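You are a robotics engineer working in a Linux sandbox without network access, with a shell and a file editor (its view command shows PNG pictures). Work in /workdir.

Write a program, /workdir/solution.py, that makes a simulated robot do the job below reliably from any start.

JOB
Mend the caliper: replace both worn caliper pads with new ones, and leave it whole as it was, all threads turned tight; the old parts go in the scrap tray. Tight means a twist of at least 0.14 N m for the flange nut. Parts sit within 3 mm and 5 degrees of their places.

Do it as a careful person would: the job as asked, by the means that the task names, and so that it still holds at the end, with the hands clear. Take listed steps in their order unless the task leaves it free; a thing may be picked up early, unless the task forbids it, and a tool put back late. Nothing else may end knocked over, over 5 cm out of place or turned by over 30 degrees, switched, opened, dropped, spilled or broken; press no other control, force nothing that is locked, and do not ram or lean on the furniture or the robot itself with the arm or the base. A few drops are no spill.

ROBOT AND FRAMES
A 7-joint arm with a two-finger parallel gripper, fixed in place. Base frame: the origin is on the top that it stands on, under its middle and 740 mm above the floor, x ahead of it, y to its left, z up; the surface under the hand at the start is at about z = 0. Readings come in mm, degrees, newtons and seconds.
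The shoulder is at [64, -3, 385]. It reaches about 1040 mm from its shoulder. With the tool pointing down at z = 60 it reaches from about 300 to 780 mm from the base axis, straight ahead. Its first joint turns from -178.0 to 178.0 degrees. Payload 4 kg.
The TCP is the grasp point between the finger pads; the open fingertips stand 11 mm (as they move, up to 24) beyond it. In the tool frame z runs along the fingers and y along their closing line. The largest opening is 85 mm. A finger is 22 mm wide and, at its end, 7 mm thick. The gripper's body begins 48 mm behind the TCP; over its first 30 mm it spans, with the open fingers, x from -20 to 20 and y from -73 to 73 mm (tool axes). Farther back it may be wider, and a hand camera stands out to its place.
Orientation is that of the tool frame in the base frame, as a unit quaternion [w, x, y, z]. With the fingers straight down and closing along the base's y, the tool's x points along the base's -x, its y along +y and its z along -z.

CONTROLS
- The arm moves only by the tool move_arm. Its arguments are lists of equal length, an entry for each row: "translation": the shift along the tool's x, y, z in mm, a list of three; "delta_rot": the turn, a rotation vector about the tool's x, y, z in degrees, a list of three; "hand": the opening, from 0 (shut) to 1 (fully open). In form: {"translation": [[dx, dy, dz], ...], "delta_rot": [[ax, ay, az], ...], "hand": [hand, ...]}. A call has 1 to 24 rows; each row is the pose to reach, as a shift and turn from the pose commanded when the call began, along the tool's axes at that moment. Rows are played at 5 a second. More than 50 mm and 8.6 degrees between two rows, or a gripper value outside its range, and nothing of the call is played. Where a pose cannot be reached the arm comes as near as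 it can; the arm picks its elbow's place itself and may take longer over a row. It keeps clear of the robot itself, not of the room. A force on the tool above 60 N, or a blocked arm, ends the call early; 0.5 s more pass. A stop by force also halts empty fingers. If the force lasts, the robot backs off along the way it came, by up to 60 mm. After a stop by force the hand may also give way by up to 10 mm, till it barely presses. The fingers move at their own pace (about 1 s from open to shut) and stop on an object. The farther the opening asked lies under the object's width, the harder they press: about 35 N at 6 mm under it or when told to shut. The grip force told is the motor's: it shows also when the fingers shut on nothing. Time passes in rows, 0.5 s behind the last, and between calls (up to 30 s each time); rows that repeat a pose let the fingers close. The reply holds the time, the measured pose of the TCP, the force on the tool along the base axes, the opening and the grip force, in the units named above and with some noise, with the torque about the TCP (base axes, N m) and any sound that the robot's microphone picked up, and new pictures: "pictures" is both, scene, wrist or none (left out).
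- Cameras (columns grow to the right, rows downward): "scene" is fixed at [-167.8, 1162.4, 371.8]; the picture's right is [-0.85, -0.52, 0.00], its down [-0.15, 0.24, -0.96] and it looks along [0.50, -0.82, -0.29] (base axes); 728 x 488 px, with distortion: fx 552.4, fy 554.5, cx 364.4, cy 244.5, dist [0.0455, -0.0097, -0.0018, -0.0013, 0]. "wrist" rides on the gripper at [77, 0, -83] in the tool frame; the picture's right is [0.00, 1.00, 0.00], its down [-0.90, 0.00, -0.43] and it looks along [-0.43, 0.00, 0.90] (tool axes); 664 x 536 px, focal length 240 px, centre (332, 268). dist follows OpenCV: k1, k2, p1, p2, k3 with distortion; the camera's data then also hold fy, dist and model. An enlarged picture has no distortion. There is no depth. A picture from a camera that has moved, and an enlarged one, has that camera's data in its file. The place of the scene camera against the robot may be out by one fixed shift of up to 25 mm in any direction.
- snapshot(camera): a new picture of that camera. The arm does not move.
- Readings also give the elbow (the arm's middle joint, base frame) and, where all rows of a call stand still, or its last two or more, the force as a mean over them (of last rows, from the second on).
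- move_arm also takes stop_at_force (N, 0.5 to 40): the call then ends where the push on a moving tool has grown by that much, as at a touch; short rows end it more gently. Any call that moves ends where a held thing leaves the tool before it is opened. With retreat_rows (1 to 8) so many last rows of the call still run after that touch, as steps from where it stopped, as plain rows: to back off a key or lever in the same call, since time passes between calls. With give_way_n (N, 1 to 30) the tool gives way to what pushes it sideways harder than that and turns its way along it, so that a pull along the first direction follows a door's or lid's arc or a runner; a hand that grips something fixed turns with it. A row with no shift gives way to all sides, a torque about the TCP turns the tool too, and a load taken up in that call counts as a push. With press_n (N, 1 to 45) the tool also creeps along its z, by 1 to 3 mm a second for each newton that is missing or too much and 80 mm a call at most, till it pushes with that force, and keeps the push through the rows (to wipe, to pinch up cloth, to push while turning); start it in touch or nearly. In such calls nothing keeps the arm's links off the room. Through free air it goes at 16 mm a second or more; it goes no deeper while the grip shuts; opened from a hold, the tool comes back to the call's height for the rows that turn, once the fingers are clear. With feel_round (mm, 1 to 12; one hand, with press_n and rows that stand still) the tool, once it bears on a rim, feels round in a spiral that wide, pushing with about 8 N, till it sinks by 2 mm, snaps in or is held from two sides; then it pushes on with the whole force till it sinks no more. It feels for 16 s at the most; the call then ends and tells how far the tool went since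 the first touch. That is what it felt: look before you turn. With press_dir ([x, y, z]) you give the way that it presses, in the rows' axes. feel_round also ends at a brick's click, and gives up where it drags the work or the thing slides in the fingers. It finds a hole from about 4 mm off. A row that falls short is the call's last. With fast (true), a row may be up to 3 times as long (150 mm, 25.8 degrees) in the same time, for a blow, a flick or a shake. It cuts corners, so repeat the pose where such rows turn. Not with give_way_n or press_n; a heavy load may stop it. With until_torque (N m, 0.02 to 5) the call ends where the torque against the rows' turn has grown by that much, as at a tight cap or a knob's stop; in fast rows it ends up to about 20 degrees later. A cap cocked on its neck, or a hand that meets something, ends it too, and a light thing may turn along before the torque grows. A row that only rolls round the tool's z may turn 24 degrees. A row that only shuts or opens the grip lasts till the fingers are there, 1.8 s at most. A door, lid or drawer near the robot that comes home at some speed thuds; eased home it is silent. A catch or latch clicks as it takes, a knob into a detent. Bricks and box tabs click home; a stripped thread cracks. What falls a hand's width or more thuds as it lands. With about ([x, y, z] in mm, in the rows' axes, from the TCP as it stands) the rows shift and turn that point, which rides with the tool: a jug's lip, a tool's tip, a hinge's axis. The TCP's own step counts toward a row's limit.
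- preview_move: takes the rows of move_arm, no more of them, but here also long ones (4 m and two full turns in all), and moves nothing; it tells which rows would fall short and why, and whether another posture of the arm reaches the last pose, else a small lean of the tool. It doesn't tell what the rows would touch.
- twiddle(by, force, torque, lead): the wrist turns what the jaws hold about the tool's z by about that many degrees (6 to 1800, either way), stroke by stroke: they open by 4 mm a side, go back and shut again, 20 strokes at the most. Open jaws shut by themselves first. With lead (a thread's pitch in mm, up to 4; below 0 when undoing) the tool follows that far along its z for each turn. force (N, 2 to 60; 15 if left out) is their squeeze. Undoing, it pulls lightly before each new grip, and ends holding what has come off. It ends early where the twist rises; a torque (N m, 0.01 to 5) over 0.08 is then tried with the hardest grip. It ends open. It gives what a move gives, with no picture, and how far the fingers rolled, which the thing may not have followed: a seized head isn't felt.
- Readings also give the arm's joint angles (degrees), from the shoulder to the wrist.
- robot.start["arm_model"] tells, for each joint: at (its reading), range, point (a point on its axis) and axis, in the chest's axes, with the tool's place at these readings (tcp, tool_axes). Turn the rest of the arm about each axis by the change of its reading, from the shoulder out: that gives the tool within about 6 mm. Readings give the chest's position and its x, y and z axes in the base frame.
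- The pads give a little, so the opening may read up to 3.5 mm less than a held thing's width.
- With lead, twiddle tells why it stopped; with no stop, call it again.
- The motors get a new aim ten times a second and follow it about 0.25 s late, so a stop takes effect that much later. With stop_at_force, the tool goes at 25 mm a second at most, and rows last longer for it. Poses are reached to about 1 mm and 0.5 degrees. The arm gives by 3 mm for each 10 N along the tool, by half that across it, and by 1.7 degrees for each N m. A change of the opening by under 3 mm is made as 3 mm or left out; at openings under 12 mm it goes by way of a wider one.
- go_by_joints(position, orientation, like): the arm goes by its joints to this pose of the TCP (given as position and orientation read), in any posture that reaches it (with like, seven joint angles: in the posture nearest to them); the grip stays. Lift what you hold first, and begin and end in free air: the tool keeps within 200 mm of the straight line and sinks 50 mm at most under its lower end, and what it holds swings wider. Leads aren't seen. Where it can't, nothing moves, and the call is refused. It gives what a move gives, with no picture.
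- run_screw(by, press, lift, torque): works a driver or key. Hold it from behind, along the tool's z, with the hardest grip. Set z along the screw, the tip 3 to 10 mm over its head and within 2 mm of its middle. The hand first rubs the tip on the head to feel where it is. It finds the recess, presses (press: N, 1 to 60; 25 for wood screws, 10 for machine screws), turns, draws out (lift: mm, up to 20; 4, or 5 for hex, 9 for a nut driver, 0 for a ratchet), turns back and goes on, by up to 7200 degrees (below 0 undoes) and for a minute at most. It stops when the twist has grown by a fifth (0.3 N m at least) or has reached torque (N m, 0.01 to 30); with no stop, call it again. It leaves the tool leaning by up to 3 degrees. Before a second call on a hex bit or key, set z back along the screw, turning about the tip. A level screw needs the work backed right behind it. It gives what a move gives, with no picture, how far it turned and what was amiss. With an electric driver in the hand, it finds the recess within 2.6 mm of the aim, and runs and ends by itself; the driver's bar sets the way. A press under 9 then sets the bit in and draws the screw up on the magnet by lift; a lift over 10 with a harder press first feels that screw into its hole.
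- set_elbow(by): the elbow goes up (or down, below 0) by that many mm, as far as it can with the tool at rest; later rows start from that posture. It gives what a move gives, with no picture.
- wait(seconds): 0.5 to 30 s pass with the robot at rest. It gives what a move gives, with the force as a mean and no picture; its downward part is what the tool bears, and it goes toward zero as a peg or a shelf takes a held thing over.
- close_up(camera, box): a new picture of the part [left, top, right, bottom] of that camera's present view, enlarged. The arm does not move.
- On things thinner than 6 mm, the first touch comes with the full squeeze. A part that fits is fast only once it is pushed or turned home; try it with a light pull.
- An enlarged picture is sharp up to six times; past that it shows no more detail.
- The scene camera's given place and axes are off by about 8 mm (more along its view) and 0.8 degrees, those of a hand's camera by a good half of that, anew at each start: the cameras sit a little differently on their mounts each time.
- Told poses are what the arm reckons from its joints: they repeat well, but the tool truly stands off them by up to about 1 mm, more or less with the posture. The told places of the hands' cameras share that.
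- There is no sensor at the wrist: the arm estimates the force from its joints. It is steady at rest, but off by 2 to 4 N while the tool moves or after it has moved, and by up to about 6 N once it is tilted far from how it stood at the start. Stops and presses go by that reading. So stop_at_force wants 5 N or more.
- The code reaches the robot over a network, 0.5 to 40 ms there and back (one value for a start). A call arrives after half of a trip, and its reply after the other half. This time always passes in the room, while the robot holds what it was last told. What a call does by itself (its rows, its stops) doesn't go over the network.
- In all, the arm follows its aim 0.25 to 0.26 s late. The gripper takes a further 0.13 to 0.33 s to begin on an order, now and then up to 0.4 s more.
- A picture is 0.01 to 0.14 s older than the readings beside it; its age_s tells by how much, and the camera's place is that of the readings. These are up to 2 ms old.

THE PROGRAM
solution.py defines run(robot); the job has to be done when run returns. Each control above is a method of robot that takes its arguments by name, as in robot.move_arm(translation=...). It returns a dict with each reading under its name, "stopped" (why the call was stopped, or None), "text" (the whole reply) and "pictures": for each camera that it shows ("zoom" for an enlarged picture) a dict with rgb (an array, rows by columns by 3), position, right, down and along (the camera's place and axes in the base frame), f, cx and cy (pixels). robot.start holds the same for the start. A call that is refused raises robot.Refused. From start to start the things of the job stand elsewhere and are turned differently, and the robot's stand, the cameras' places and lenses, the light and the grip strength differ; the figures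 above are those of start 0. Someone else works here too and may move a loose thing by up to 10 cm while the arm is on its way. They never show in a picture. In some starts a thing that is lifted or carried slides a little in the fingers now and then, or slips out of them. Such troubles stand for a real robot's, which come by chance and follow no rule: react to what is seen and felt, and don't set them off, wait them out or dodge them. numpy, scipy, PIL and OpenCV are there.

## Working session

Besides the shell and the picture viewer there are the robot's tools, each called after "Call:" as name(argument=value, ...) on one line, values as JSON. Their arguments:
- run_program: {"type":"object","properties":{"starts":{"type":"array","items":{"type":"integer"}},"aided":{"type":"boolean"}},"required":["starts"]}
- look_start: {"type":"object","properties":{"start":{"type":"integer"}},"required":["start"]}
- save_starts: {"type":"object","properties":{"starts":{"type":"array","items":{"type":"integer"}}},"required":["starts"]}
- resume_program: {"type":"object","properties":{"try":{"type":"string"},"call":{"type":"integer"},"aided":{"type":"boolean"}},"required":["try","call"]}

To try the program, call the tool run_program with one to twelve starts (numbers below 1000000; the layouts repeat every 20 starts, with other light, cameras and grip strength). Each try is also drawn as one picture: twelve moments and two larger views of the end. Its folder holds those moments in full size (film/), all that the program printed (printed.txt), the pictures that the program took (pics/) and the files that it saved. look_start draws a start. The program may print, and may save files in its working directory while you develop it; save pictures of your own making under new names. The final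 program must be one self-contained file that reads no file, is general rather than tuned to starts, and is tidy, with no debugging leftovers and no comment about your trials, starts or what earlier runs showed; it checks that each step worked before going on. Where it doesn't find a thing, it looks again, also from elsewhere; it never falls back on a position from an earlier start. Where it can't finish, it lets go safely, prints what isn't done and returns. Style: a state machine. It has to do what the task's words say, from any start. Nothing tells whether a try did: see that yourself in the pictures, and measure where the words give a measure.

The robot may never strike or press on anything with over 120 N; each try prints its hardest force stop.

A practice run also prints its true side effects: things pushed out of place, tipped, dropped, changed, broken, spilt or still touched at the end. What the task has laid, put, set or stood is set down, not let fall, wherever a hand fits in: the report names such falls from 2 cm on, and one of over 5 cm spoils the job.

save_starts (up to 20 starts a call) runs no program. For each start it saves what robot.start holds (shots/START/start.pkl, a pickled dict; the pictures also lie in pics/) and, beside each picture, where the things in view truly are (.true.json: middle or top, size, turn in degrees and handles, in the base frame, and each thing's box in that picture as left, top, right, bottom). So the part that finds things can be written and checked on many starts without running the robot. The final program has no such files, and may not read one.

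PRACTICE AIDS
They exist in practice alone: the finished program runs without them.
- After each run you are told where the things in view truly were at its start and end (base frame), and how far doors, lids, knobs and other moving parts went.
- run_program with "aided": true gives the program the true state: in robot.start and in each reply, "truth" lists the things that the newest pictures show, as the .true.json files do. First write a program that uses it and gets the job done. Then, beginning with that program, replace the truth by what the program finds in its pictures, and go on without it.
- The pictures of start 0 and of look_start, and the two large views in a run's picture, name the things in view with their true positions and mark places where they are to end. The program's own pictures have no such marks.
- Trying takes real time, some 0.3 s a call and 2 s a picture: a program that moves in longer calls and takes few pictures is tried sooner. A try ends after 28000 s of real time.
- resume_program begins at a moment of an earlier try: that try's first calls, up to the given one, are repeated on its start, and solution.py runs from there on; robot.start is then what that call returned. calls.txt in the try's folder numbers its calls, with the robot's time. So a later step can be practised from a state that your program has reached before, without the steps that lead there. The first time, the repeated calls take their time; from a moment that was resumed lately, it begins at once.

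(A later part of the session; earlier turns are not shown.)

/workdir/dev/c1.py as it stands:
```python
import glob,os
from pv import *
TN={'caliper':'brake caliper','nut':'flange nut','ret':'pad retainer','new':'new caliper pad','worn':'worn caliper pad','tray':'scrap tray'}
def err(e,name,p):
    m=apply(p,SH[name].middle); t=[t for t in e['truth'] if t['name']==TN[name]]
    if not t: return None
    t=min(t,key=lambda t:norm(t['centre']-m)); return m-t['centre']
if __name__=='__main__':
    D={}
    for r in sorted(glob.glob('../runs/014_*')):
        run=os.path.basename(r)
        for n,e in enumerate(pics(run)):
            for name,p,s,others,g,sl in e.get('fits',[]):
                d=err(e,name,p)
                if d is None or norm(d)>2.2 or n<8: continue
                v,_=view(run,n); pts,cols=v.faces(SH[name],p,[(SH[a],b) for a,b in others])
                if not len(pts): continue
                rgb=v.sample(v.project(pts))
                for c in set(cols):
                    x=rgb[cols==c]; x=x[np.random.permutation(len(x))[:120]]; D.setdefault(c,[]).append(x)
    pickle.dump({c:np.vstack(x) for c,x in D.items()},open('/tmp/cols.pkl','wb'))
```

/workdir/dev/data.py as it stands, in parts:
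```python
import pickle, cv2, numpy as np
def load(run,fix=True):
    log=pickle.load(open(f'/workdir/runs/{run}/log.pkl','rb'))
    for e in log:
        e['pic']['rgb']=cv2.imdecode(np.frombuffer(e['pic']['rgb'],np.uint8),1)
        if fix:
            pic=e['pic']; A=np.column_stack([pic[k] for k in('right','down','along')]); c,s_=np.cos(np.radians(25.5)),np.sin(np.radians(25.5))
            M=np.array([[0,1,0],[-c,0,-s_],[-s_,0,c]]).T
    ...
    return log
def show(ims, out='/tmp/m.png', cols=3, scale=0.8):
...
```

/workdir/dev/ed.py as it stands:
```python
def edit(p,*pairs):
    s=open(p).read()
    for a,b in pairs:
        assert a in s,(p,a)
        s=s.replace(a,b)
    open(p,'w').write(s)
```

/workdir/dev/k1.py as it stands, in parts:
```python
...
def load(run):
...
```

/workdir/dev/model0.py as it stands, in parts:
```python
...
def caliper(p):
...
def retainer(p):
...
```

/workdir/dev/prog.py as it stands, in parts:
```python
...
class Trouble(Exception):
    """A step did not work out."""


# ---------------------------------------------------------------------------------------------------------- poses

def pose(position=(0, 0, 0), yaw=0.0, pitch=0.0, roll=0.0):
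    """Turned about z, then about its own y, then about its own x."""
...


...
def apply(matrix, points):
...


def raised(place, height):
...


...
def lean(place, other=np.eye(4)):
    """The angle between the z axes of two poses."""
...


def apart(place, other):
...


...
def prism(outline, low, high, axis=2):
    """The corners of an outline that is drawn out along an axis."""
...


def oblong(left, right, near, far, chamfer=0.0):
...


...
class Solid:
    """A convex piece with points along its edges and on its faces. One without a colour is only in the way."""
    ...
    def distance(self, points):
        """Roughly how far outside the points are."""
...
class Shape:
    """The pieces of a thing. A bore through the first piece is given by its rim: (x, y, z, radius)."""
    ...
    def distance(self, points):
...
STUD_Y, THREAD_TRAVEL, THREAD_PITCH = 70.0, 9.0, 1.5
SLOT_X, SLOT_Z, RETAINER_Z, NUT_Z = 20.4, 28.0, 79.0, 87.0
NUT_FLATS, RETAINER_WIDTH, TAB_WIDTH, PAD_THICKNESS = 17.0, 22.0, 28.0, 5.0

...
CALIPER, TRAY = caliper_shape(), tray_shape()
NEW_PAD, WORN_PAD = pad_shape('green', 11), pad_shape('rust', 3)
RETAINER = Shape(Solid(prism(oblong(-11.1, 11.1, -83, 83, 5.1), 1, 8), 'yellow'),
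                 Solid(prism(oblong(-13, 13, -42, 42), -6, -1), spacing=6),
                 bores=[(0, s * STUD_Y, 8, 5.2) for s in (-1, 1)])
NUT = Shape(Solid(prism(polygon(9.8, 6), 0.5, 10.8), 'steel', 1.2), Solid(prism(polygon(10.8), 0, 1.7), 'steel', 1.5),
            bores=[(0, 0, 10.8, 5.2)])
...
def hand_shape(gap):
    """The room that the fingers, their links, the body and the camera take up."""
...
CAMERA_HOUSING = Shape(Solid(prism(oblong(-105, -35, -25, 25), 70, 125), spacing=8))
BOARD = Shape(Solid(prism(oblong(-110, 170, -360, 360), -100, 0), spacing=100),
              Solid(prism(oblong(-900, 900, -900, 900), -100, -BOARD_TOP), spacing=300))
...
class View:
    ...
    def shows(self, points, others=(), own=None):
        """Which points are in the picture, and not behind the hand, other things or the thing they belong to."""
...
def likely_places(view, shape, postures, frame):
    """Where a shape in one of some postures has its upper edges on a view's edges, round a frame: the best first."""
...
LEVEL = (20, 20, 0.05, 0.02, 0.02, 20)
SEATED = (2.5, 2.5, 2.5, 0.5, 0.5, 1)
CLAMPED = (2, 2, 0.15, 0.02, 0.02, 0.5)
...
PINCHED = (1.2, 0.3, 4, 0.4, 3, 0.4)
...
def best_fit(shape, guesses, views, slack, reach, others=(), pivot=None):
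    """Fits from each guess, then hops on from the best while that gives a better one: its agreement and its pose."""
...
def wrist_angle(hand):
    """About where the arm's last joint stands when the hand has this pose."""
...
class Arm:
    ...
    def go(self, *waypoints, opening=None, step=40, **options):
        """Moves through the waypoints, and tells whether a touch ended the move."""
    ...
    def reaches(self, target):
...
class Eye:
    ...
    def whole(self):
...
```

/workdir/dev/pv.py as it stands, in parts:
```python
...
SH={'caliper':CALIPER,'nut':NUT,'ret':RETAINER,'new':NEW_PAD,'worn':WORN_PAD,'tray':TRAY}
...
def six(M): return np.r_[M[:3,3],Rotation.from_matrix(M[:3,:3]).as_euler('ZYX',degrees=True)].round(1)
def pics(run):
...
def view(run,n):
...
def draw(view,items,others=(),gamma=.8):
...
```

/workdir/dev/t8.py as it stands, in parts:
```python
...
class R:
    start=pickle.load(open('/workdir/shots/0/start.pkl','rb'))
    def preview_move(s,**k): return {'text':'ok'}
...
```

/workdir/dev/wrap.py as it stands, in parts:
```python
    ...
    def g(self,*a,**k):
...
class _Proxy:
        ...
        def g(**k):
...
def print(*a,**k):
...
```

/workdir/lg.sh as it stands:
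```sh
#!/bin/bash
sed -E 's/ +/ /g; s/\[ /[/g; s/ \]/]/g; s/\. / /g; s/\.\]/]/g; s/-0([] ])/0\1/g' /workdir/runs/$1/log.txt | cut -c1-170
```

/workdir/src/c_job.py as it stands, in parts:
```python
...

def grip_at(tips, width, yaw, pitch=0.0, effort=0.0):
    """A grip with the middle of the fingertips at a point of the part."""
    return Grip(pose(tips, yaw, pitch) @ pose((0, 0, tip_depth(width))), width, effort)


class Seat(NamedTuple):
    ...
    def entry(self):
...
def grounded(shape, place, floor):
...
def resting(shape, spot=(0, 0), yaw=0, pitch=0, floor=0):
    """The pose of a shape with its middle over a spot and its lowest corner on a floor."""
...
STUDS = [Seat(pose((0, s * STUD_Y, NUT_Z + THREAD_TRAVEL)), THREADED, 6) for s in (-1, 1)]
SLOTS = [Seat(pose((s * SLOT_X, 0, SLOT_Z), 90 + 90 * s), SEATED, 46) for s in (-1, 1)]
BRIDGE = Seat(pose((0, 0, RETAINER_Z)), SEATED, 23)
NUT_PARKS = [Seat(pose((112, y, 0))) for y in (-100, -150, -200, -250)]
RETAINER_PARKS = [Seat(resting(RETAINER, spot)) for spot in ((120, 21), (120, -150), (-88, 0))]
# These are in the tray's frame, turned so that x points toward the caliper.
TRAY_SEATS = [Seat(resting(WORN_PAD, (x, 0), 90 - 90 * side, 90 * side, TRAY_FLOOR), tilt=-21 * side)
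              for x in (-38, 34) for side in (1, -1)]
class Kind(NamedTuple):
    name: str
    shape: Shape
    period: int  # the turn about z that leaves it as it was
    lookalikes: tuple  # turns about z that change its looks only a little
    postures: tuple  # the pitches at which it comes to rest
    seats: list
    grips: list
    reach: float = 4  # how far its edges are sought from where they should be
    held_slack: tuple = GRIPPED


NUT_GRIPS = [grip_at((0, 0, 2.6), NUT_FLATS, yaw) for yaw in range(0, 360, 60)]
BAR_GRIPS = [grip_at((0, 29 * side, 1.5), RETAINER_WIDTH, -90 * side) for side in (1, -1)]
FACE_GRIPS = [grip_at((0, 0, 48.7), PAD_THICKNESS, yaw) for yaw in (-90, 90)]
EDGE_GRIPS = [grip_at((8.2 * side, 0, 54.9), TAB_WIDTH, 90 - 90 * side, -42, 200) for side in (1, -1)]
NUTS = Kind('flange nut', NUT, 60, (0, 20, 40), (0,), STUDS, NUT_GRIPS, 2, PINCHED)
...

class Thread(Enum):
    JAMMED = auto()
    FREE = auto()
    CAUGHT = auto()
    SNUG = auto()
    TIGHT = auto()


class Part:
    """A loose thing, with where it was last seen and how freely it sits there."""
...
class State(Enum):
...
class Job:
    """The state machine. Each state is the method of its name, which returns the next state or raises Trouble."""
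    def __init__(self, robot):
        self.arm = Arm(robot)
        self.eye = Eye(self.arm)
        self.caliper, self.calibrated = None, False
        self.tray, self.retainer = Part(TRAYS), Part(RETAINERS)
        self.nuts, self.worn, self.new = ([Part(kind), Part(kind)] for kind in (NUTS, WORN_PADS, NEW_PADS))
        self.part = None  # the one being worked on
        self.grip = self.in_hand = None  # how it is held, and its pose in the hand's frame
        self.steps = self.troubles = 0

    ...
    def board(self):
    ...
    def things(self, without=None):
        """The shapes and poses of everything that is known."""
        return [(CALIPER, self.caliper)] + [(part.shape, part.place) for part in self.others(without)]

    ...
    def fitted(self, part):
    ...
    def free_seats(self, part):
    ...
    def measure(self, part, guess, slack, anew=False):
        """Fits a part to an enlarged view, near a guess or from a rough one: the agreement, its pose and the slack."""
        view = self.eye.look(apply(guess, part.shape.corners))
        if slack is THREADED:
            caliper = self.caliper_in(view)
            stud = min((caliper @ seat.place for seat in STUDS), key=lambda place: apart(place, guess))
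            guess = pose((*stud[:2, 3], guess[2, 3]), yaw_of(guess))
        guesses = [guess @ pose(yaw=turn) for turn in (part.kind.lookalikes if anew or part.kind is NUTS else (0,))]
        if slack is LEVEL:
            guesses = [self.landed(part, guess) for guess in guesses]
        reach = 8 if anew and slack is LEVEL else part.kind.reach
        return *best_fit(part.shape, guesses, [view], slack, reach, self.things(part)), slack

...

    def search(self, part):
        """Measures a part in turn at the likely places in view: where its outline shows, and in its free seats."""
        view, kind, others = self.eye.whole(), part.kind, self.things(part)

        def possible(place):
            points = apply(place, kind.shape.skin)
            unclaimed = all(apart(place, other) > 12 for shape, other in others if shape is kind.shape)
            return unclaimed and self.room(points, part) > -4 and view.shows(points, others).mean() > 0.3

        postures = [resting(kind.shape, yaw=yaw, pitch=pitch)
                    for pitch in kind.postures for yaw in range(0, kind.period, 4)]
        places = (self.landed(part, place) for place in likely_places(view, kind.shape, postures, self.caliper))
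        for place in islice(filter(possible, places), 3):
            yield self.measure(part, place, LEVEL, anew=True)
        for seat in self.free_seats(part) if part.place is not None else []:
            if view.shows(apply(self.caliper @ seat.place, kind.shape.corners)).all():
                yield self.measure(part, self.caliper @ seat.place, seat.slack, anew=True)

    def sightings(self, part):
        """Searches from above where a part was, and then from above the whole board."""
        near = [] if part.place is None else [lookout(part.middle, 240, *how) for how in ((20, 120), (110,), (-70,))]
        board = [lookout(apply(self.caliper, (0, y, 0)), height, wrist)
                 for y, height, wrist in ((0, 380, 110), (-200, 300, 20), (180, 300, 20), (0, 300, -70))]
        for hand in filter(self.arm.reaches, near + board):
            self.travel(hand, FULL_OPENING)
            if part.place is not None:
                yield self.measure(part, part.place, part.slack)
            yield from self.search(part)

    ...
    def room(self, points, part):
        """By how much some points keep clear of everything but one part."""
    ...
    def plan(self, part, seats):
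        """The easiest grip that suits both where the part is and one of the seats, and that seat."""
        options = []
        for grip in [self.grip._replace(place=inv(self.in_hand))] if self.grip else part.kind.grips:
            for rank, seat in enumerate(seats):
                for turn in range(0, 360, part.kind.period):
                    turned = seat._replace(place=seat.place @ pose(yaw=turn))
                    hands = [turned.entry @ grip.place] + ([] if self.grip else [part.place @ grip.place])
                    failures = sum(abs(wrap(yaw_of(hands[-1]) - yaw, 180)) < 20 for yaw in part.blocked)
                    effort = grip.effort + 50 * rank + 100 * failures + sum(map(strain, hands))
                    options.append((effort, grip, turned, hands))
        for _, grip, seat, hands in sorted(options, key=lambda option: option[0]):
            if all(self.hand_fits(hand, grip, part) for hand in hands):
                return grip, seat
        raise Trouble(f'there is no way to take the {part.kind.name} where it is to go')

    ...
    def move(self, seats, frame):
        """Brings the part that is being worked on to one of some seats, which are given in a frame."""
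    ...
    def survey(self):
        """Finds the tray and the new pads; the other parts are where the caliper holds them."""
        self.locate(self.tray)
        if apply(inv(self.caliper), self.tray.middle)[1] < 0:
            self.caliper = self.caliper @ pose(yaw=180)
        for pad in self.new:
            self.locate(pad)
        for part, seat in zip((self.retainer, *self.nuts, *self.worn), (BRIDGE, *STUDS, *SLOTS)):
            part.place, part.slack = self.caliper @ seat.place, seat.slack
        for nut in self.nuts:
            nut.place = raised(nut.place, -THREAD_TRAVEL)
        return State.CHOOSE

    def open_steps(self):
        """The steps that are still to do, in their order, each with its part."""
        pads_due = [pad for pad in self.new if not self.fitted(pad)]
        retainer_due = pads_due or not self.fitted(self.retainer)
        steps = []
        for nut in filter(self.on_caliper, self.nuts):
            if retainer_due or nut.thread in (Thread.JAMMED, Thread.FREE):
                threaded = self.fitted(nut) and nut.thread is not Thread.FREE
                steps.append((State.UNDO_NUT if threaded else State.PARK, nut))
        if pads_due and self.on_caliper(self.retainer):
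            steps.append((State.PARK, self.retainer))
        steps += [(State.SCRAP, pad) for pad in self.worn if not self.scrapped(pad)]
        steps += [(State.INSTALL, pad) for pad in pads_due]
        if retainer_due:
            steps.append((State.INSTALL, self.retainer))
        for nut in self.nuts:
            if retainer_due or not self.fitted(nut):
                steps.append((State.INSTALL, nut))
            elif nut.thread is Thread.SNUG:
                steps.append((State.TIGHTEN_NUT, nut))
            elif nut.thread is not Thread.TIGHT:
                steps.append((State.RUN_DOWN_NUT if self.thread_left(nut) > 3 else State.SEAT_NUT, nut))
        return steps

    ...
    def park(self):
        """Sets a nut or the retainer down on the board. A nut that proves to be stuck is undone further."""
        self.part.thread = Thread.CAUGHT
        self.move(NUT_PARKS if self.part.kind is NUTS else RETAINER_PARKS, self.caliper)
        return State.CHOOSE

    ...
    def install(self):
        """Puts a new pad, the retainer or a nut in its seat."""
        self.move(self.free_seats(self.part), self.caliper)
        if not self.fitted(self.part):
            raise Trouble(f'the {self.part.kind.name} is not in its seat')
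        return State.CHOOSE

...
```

View /workdir/runs/024_start44/film.png

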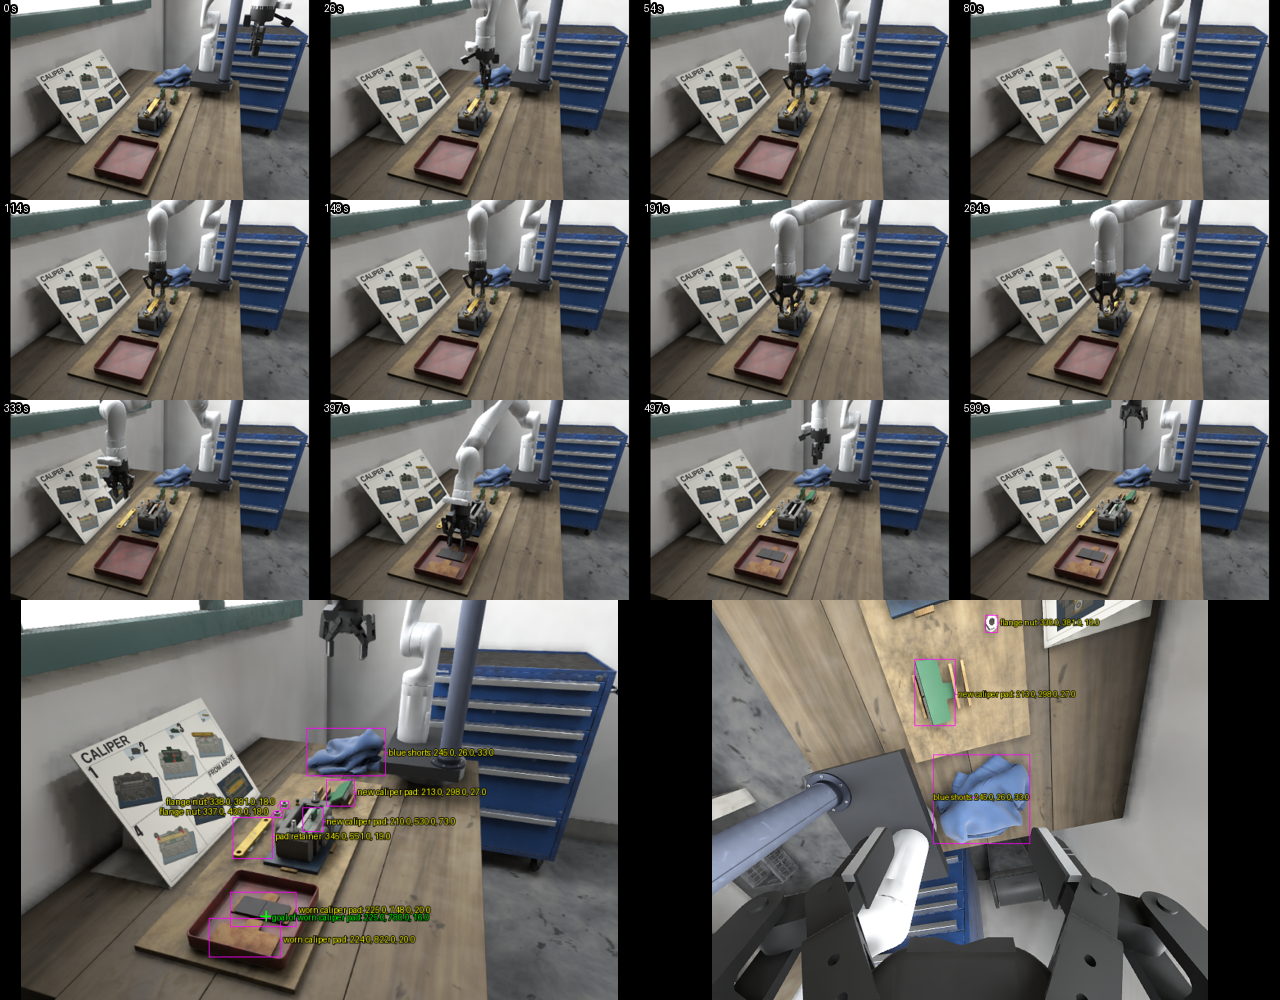

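```bash
cd /workdir/dev && cat > k8.py <<'E'
import warnings; warnings.simplefilter('ignore')
from pv import *
from c1 import err
run='024_start44'; P=pics(run); print(len(P))
ims=[]
LOOSE=(10,10,5,15,15,10)
for n in (47,48,53,62,75,80):
    v,e=view(run,n); cal=e['caliper']; O=[(SH[a],b) for a,b in e['fits'][0][3]]
    G=[cal@resting(NEW_PAD,(-18,-232),0,p,0) for p in (60,90,120)]
    s,p=best_fit(NEW_PAD,G,[v],LOOSE,8,O)
    print(n,round(s,2),six(inv(cal)@p),err(e,'new',p).round(1),round(lean(p)))
    ims.append(draw(v,[(NEW_PAD,p)],O))
show(ims,cols=3,scale=.8)
E
python3 k8.py; cd ..; ./lg.sh 024_start44 | grep -n -E '==|fingers 0' | tail -32 | tr '\n' ';'
```

```text
145
47 0.66 [ -36.8 -232.7   38.6  178.    57.7  177.6] [ 0.2 -0.5  1.3] 122
48 0.72 [ -36.8 -232.1   38.1 -179.1   57.5 -178.9] [ 0.1 -0.7  0.7] 122
53 0.73 [ -37.  -232.    37.4  179.8   57.8  179.9] [ 0.1 -0.4  0.1] 122
62 0.75 [ -36.4 -232.5   37.6 -179.8   57.4 -179.8] [ 0.5 -0.9  0.2] 123
75 0.72 [ -36.3 -232.6   37.5  179.    57.3  179. ] [ 0.5 -0.8  0.1] 123
80 0.63 [ -36.6 -228.4   40.5  179.2   57.3  179.2] [0.3 3.3 3. ] 123
65:380 fingers 0 27.9 22.8;70:399 == INSTALL;73:411 fingers 0 4.8 21.2;75:414 == RECOVER;115:470 == INSTALL;117:470 == RECOVER;147:524 == INSTALL;150:537 fingers 0 4.8 21.3;156:554 == INSTALL;161:568 == RECOVER;164:573 == INSTALL;166:573 == RECOVER;169:575 == INSTALL;171:575 == RECOVER;174:578 == INSTALL;176:578 == RECOVER;179:580 == INSTALL;181:580 == RECOVER;184:582 == INSTALL;186:582 == RECOVER;189:584 == INSTALL;191:584 == RECOVER;194:586 == INSTALL;196:586 == RECOVER;199:588 == INSTALL;201:588 == RECOVER;204:590 == INSTALL;206:590 == RECOVER;209:593 == INSTALL;211:593 == RECOVER;214:595 == INSTALL;216:595 == GIVE_UP;
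```

View /tmp/m.png

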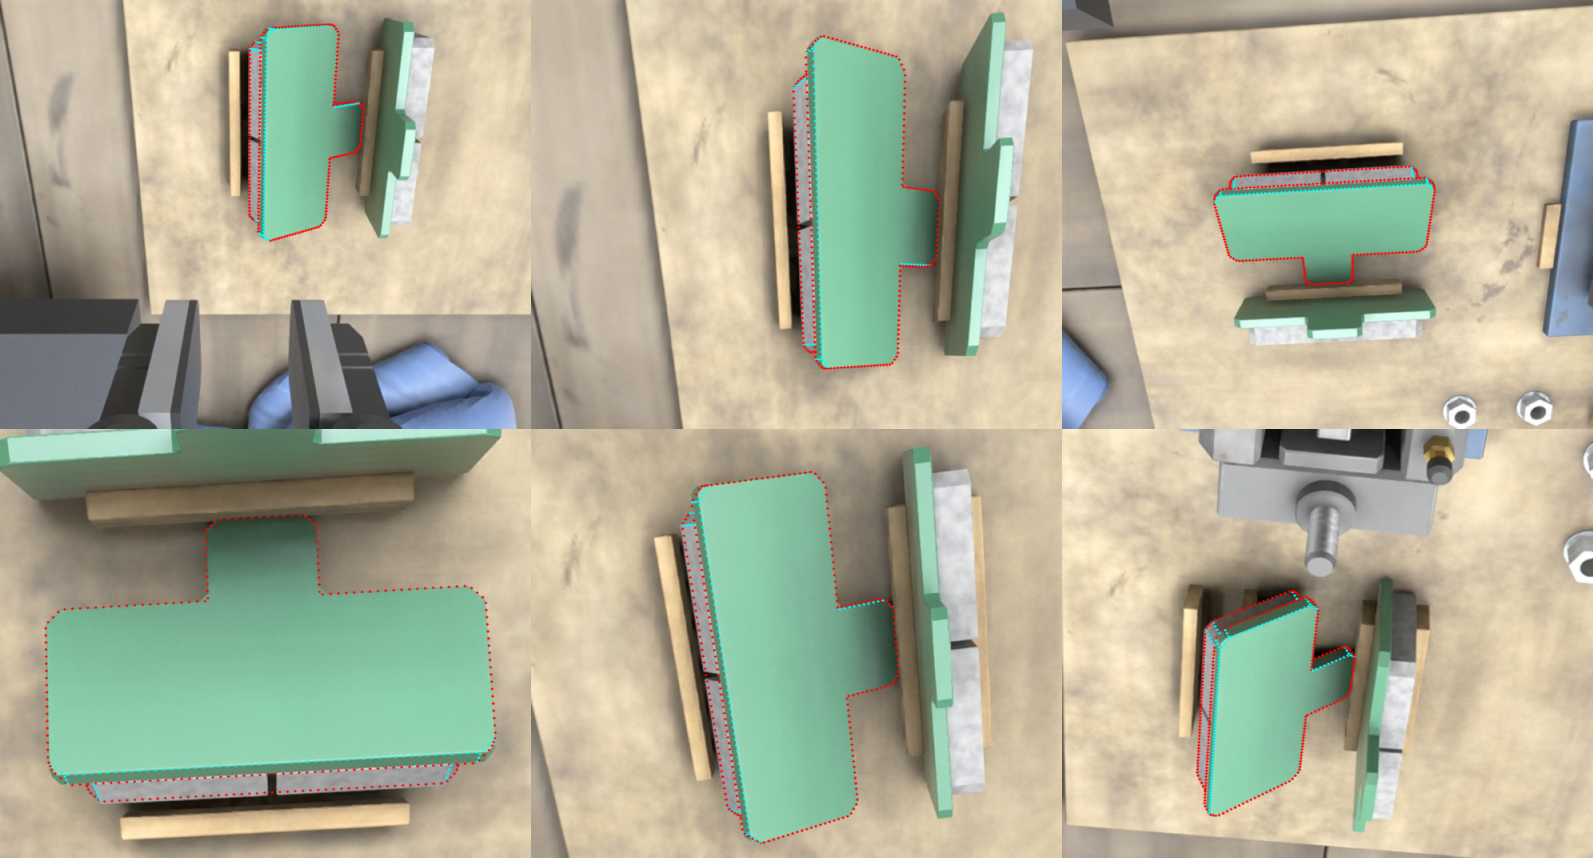

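```bash
cd /workdir/dev && cat > k9.py <<'E'
import warnings; warnings.simplefilter('ignore')
from pv import *
run='024_start44'; P=pics(run)
ST=Shape(*[Solid(prism(oblong(x,x+5,-40,40),0,14),'wood') for x in (-8.5,14.5)])
ims=[]
for n in (48,53,62,75,80,len(P)-2):
    v,e=view(run,n); cal=e['caliper']
    ims.append(draw(v,[(ST,cal@pose((x,-230,0))) for x in (-45,30)]))
show(ims,cols=3,scale=.8)
E
python3 k9.py
```

```text
(no output)
```

View /tmp/m.png

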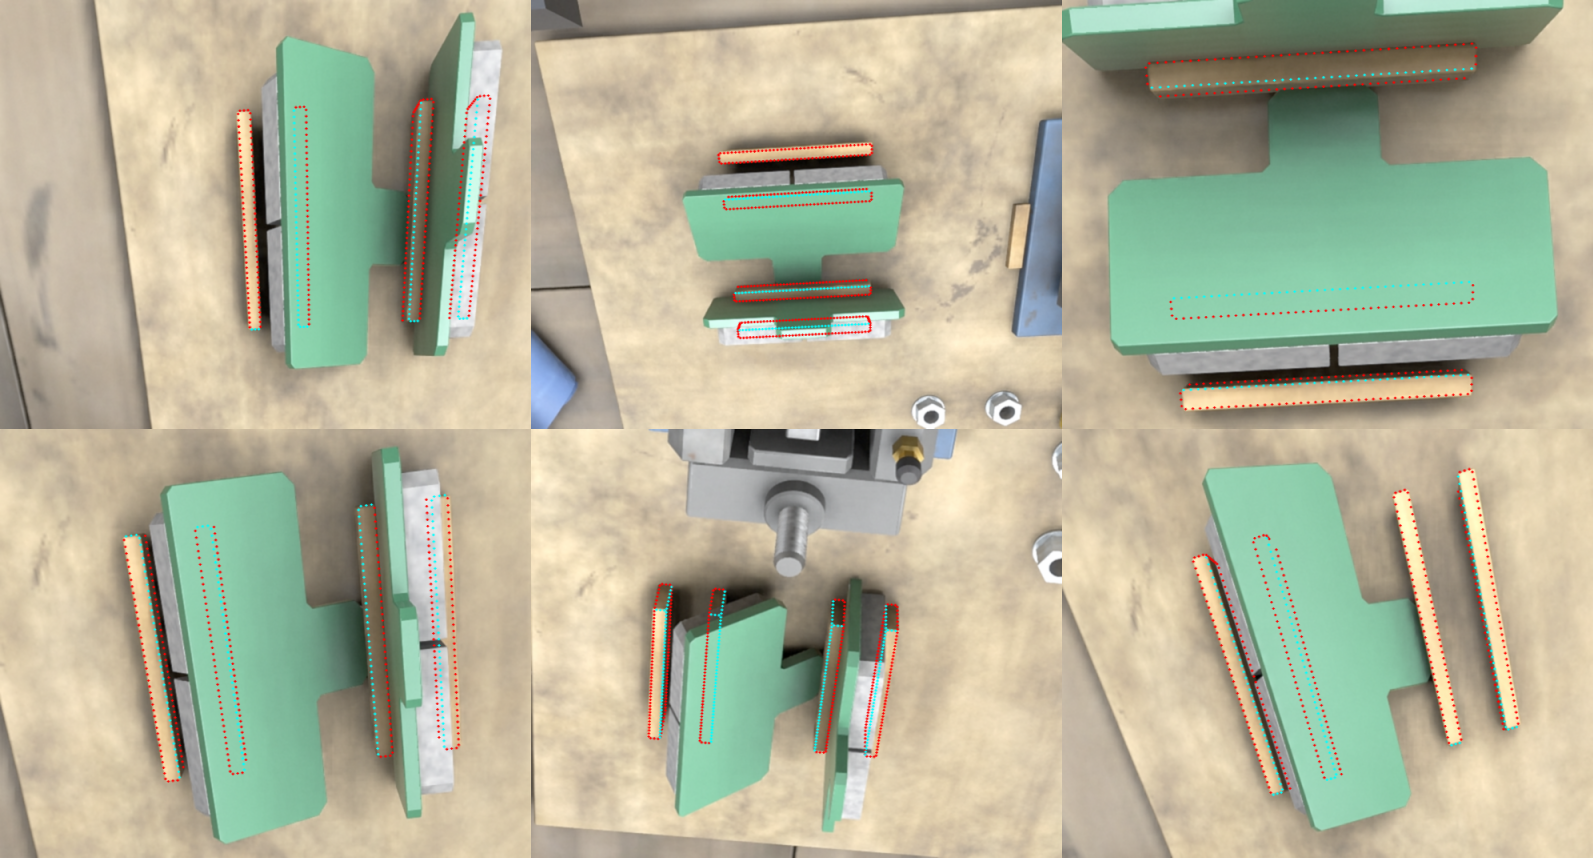

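```bash
cd /workdir && cat > /tmp/e3.py <<'E'
import sys; sys.path.insert(0,'/workdir/dev')
from ed import edit
A='/workdir/src/a_vision.py'; C='/workdir/src/c_job.py'
def between(s,a,b): i=s.index(a); return s[i:s.index(b,i)]
src=open(C).read()
edit(A,
('''    """A step did not work out."""
''','''    """A step did not work out."""


class NoWay(Trouble):
    """No grip suits both where a part is and where it is to go."""
'''),
("SEATED = (2.5","LOOSE = (10, 10, 8, 15, 15, 10)\nSEATED = (2.5"),
("RETAINER = Shape(","STAND = Shape(*[Solid(prism(oblong(x, x + 5, -40, 40), 0, 14), spacing=10) for x in (-8.5, 14.5)])\nRETAINER = Shape("),
)
edit(C,
("def grip_at(tips, width, yaw, pitch=0.0, effort=0.0):","def grip_at(tips, width, yaw, pitch=0.0, roll=0.0, effort=0.0):"),
("pose(tips, yaw, pitch) @","pose(tips, yaw, pitch, roll) @"),
("    postures: tuple  # the pitches at which it comes to rest\n    seats: list\n","    fallen: float  # the pitch at which it lies after a fall\n    seats: list\n    parks: list\n"),
(between(src,"EDGE_GRIPS = [","\n\nclass Thread"),
'''EDGE_GRIPS = [grip_at((depth * side, 0, height), TAB_WIDTH, 90 - 90 * side, -42, effort=effort) for side in (1, -1)
              for depth, height, effort in ((8.2, 54.9, 200), (3.8, 54.9, 500), (-5.6, 53.5, 800))]
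BODY_GRIPS = [grip_at((depth, y, 22), PAD_HEIGHT, yaw, roll=-side * yaw, effort=500)
              for side, depth in ((1, 3), (-1, -1.5)) for y in (-36, 36) for yaw in (-90, 90)]
NUTS = Kind('flange nut', NUT, 60, (0, 20, 40), 0, STUDS, NUT_PARKS, NUT_GRIPS, 2, PINCHED)
RETAINERS = Kind('pad retainer', RETAINER, 180, (0,), 0, [BRIDGE], RETAINER_PARKS, BAR_GRIPS, 8)
WORN_PADS = Kind('worn pad', WORN_PAD, 360, (0, 180), 90, SLOTS, [], EDGE_GRIPS + BODY_GRIPS)
NEW_PADS = Kind('new pad', NEW_PAD, 360, (0, 180), 90, SLOTS, PAD_PARKS, FACE_GRIPS + EDGE_GRIPS + BODY_GRIPS)
TRAYS = Kind('scrap tray', TRAY, 180, (0, 90), 0, [], [], [], 8)
'''),
("# These are in the tray's frame","PAD_PARKS = [Seat(resting(NEW_PAD, spot, -90 * side, 90 * side))\n             for spot in ((110, -250), (110, -300), (-20, -320)) for side in (1, -1)]\n# These are in the tray's frame"),
("        self.tray, self.retainer = Part(TRAYS), Part(RETAINERS)\n","        self.tray, self.retainer, self.stands = Part(TRAYS), Part(RETAINERS), []\n"),
("[(CALIPER, self.caliper)] + [(part.shape","[(CALIPER, self.caliper)] + self.stands + [(part.shape"),
("reach = 8 if anew and slack is LEVEL else part.kind.reach","reach = 8 if anew and slack in (LEVEL, LOOSE) else part.kind.reach"),
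(between(src,"    def search(self","    def sightings("),
'''    def search(self, part):
        """Measures a part at the likely places in view: upright, in its free seats, fallen, and on the caliper."""
        view, kind, others = self.eye.whole(), part.kind, self.things(part)

        def possible(place):
            points = apply(place, kind.shape.skin)
            unclaimed = all(apart(place, other) > 12 for shape, other in others if shape is kind.shape)
            return unclaimed and self.room(points, part) > -6 and view.shows(points, others).mean() > 0.3

        def by_outline(pitch, floor, slack):
            postures = [resting(kind.shape, (0, 0), yaw, pitch, floor) for yaw in range(0, kind.period, 4)]
            for place in islice(filter(possible, likely_places(view, kind.shape, postures, self.caliper)), 3):
                yield self.measure(part, place, slack, anew=True)

        yield from by_outline(0, 0, LEVEL)
        if part.place is not None:
            for seat in self.free_seats(part):
                yield self.measure(part, self.caliper @ seat.place, seat.slack, anew=True)
            for floor in (0, RETAINER_Z):
                yield from by_outline(kind.fallen, floor, LOOSE)

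'''),
("        raise Trouble(f'there is no way to take","        raise NoWay(f'there is no way to take"),
("        for nut in self.nuts:\n            nut.place = raised(nut.place, -THREAD_TRAVEL)\n","        for nut in self.nuts:\n            nut.place = raised(nut.place, -THREAD_TRAVEL)\n        self.stands = [(STAND, pad.place) for pad in self.new]\n"),
("        pads_due = [pad for pad in self.new if not self.fitted(pad)]\n","        pads_due = sorted((pad for pad in self.new if not self.fitted(pad)), key=lambda pad: lean(pad.place) > 20)\n"),
('"""Sets a nut or the retainer down on the board. A nut','"""Sets a part down on the board. A nut'),
("self.move(NUT_PARKS if self.part.kind is NUTS else RETAINER_PARKS, self.caliper)","self.move(self.part.kind.parks, self.caliper)"),
('''        """Puts a new pad, the retainer or a nut in its seat."""
        self.move(self.free_seats(self.part), self.caliper)
''','''        """Puts a new pad, the retainer or a nut in its seat. One that lies awkwardly is first parked."""
        try:
            self.move(self.free_seats(self.part), self.caliper)
        except NoWay:
            return State.PARK
'''),
)
edit(A,("NUT_FLATS, RETAINER_WIDTH, TAB_WIDTH, PAD_THICKNESS = 17.0, 22.0, 28.0, 5.0","NUT_FLATS, RETAINER_WIDTH, TAB_WIDTH, PAD_THICKNESS, PAD_HEIGHT = 17.0, 22.0, 28.0, 5.0, 44.0"))
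E
python3 /tmp/e3.py && ./build.sh && cd dev && cat > t11.py <<'E'
import warnings; warnings.simplefilter('ignore')
from prog import *
import pickle,time
np.set_printoptions(legacy='1.25',suppress=True,linewidth=200,precision=0)
def six(M): return np.r_[M[:3,3],lean(M),wrist_angle(C@M)].round(0)
class R:
    start=pickle.load(open('/workdir/shots/0/start.pkl','rb'))
    def snapshot(s,**k): return s.start
def attempt(j,part,seats):
    seats=[s._replace(place=C@s.place) for s in seats]
    seats=[s for s in seats if s.depth or j.room(apply(s.place,part.shape.skin),part)>-.5]
    try: g,s=j.plan(part,seats)
    except NoWay: return None
    i=[x is g for x in part.kind.grips].index(True)
    r=f"g{i} {six(inv(C)@part.place@g.place)}->{six(inv(C)@s.entry@g.place)}"; part.place=s.place; return r
STATES={'toppled':pose((-36.6,-232,37.6),0,122.5),'toppled2':pose((38.4,-232,37.6),0,122.5),
 'back':grounded(NEW_PAD,pose((-50,-230,0),0,-103),0),'back2':grounded(NEW_PAD,pose((24,-230,0),0,-90),14),'flatback':resting(NEW_PAD,(-90,-230),8,-90),'top':resting(NEW_PAD,(20,0),5,90,74),'top2':resting(NEW_PAD,(-20,0),5,-90,74)}
for xy in ((225,430),(275,530)):
  for name,st in STATES.items():
   for other in (0,1):
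    j=Job(R()); C=j.caliper=pose((*xy,12)); j.tray.place=C@pose((0,250,0))
    j.stands=[(STAND,C@pose((x,-230,0))) for x in (-45,30)]
    j.retainer.place=C@RETAINER_PARKS[0].place
    for n,s in zip(j.nuts,NUT_PARKS): n.place=C@s.place
    for n,s in zip(j.worn,TRAY_SEATS[::2]): n.place=j.tray.place@pose(yaw=-90)@s.place
    if not name.startswith('top') or name.startswith('topp'): j.new[1].place=C@SLOTS[other].place
    elif other: continue
    p=j.new[0]; p.place=C@st; t=time.time()
    out=[attempt(j,p,j.free_seats(p))]
    if not out[0]: out=[attempt(j,p,PAD_PARKS)]; out.append(attempt(j,p,j.free_seats(p)))
    print(xy,name,other,*out,f'{time.time()-t:.1f}s'.replace('. ',' '))
E
python3 t11.py | sed -E 's/\. +/ /g; s/\.\]/]/g; s/\[ +/[/g'
```

```text
1303 dev/prog.py
(225, 430) toppled 0 None None 0.4s
(225, 430) toppled 1 None None 0.4s
(225, 430) toppled2 0 g10 [67 -196 42 33 45]->[146 -239 32 0 -32] g3 [110 -290 26 48 63]->[32 -0 101 42 -65] 0.2s
(225, 430) toppled2 1 g10 [67 -196 42 33 45]->[146 -239 32 0 -32] g3 [110 -290 26 48 63]->[-32 0 101 42 107] 0.2s
(225, 430) back 0 None None 0.3s
(225, 430) back 1 None None 0.4s
(225, 430) back2 0 g6 [-49 -230 29 48 -60]->[8 0 101 42 112] 0.0s
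(225, 430) back2 1 g6 [-49 -230 29 48 -60]->[-8 -0 101 42 -70] 0.1s
(225, 430) flatback 0 g6 [-129 -235 15 48 -72]->[8 0 101 42 112] 0.0s
(225, 430) flatback 1 g6 [-129 -235 15 48 -72]->[-8 -0 101 42 -70] 0.1s
(225, 430) top 0 g2 [59 3 95 48 122]->[-28 0 101 42 108] 0.0s
(225, 430) top2 0 g7 [-58 -3 98 48 -71]->[-1 0 99 42 111] 0.1s
(275, 530) toppled 0 None None 0.5s
(275, 530) toppled 1 None None 0.5s
(275, 530) toppled2 0 g10 [67 -196 42 33 40]->[146 -239 32 0 -39] g3 [110 -290 26 48 54]->[32 -0 101 42 -65] 0.2s
(275, 530) toppled2 1 g10 [67 -196 42 33 40]->[146 -239 32 0 -39] g3 [110 -290 26 48 54]->[-32 0 101 42 109] 0.2s
(275, 530) back 0 g14 [-76 -194 32 13 22]->[74 -239 23 0 135] g7 [110 -288 24 48 53]->[-1 0 99 42 112] 0.2s
(275, 530) back 1 g14 [-76 -194 32 13 22]->[74 -239 23 0 135] g7 [110 -288 24 48 53]->[1 -0 99 42 -68] 0.3s
(275, 530) back2 0 g6 [-49 -230 29 48 -61]->[8 0 101 42 113] 0.0s
(275, 530) back2 1 g6 [-49 -230 29 48 -61]->[-8 -0 101 42 -69] 0.0s
(275, 530) flatback 0 g6 [-129 -235 15 48 -66]->[8 0 101 42 113] 0.0s
(275, 530) flatback 1 g6 [-129 -235 15 48 -66]->[-8 -0 101 42 -69] 0.1s
(275, 530) top 0 g10 [6 35 106 0 26]->[146 -239 32 0 -39] g3 [110 -290 26 48 54]->[-32 0 101 42 109] 0.2s
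(275, 530) top2 0 g7 [-58 -3 98 48 -68]->[-1 0 99 42 112] 0.1s
```

```bash
cd /workdir/dev && sed '/^for xy in/,$d' t11.py > t12.py && cat >> t12.py <<'E'
for name in ('toppled','back'):
    j=Job(R()); C=j.caliper=pose((225,430,12)); j.stands=[(STAND,C@pose((x,-230,0))) for x in (-45,30)]
    p=j.new[0]; p.place=C@STATES[name]
    for i,g in enumerate(NEW_PADS.grips):
        h=p.place@g.place
        if lean(h)>60: continue
        P=apply(h,np.vstack([hand_shape(g.opening).skin,CAMERA_HOUSING.skin]))
        D=[s.distance(apply(inv(q),P)) for s,q in j.things(p)+[(BOARD,C)]]
        k=np.argmin([d.min() for d in D])
        print(name,i,six(inv(C)@h),j.arm.reaches(h),[round(float(d.min()),1) for d in D],apply(inv(h),P[D[k].argmin()]).round(0), round(wrist_angle(C@PAD_PARKS[name=='back'].place@g.place)))
E
python3 t12.py
```

```text
toppled 8 [  -8. -268.   42.   33.   44.] True [77.0, 26.0, -2.3, 6.2] [-5. 43. -8.] -39
toppled 9 [  -8. -268.   42.   33. -136.] True [130.2, 26.0, -1.0, 6.2] [  9. -42. -10.] 141
toppled 10 [  -8. -196.   42.   33.   34.] True [18.0, 26.0, -1.0, 6.2] [  9.  42. -10.] -32
toppled 11 [  -8. -196.   42.   33. -146.] True [73.0, 26.0, -2.3, 6.2] [ -5. -43.  -8.] 148
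back 12 [ -76. -266.   32.   13.   28.] False [78.0, 5.4, 48.1, 5.2] [  1. -35. -20.] 148
back 13 [ -76. -266.   32.   13. -152.] False [128.2, 5.4, 48.1, 5.2] [  1.  35. -20.] -32
back 14 [ -76. -194.   32.   13.   21.] False [32.2, 5.4, 48.1, 5.2] [  1. -35. -20.] 141
back 15 [ -76. -194.   32.   13. -159.] False [74.2, 5.4, 48.1, 5.2] [  1.  35. -20.] -39
```

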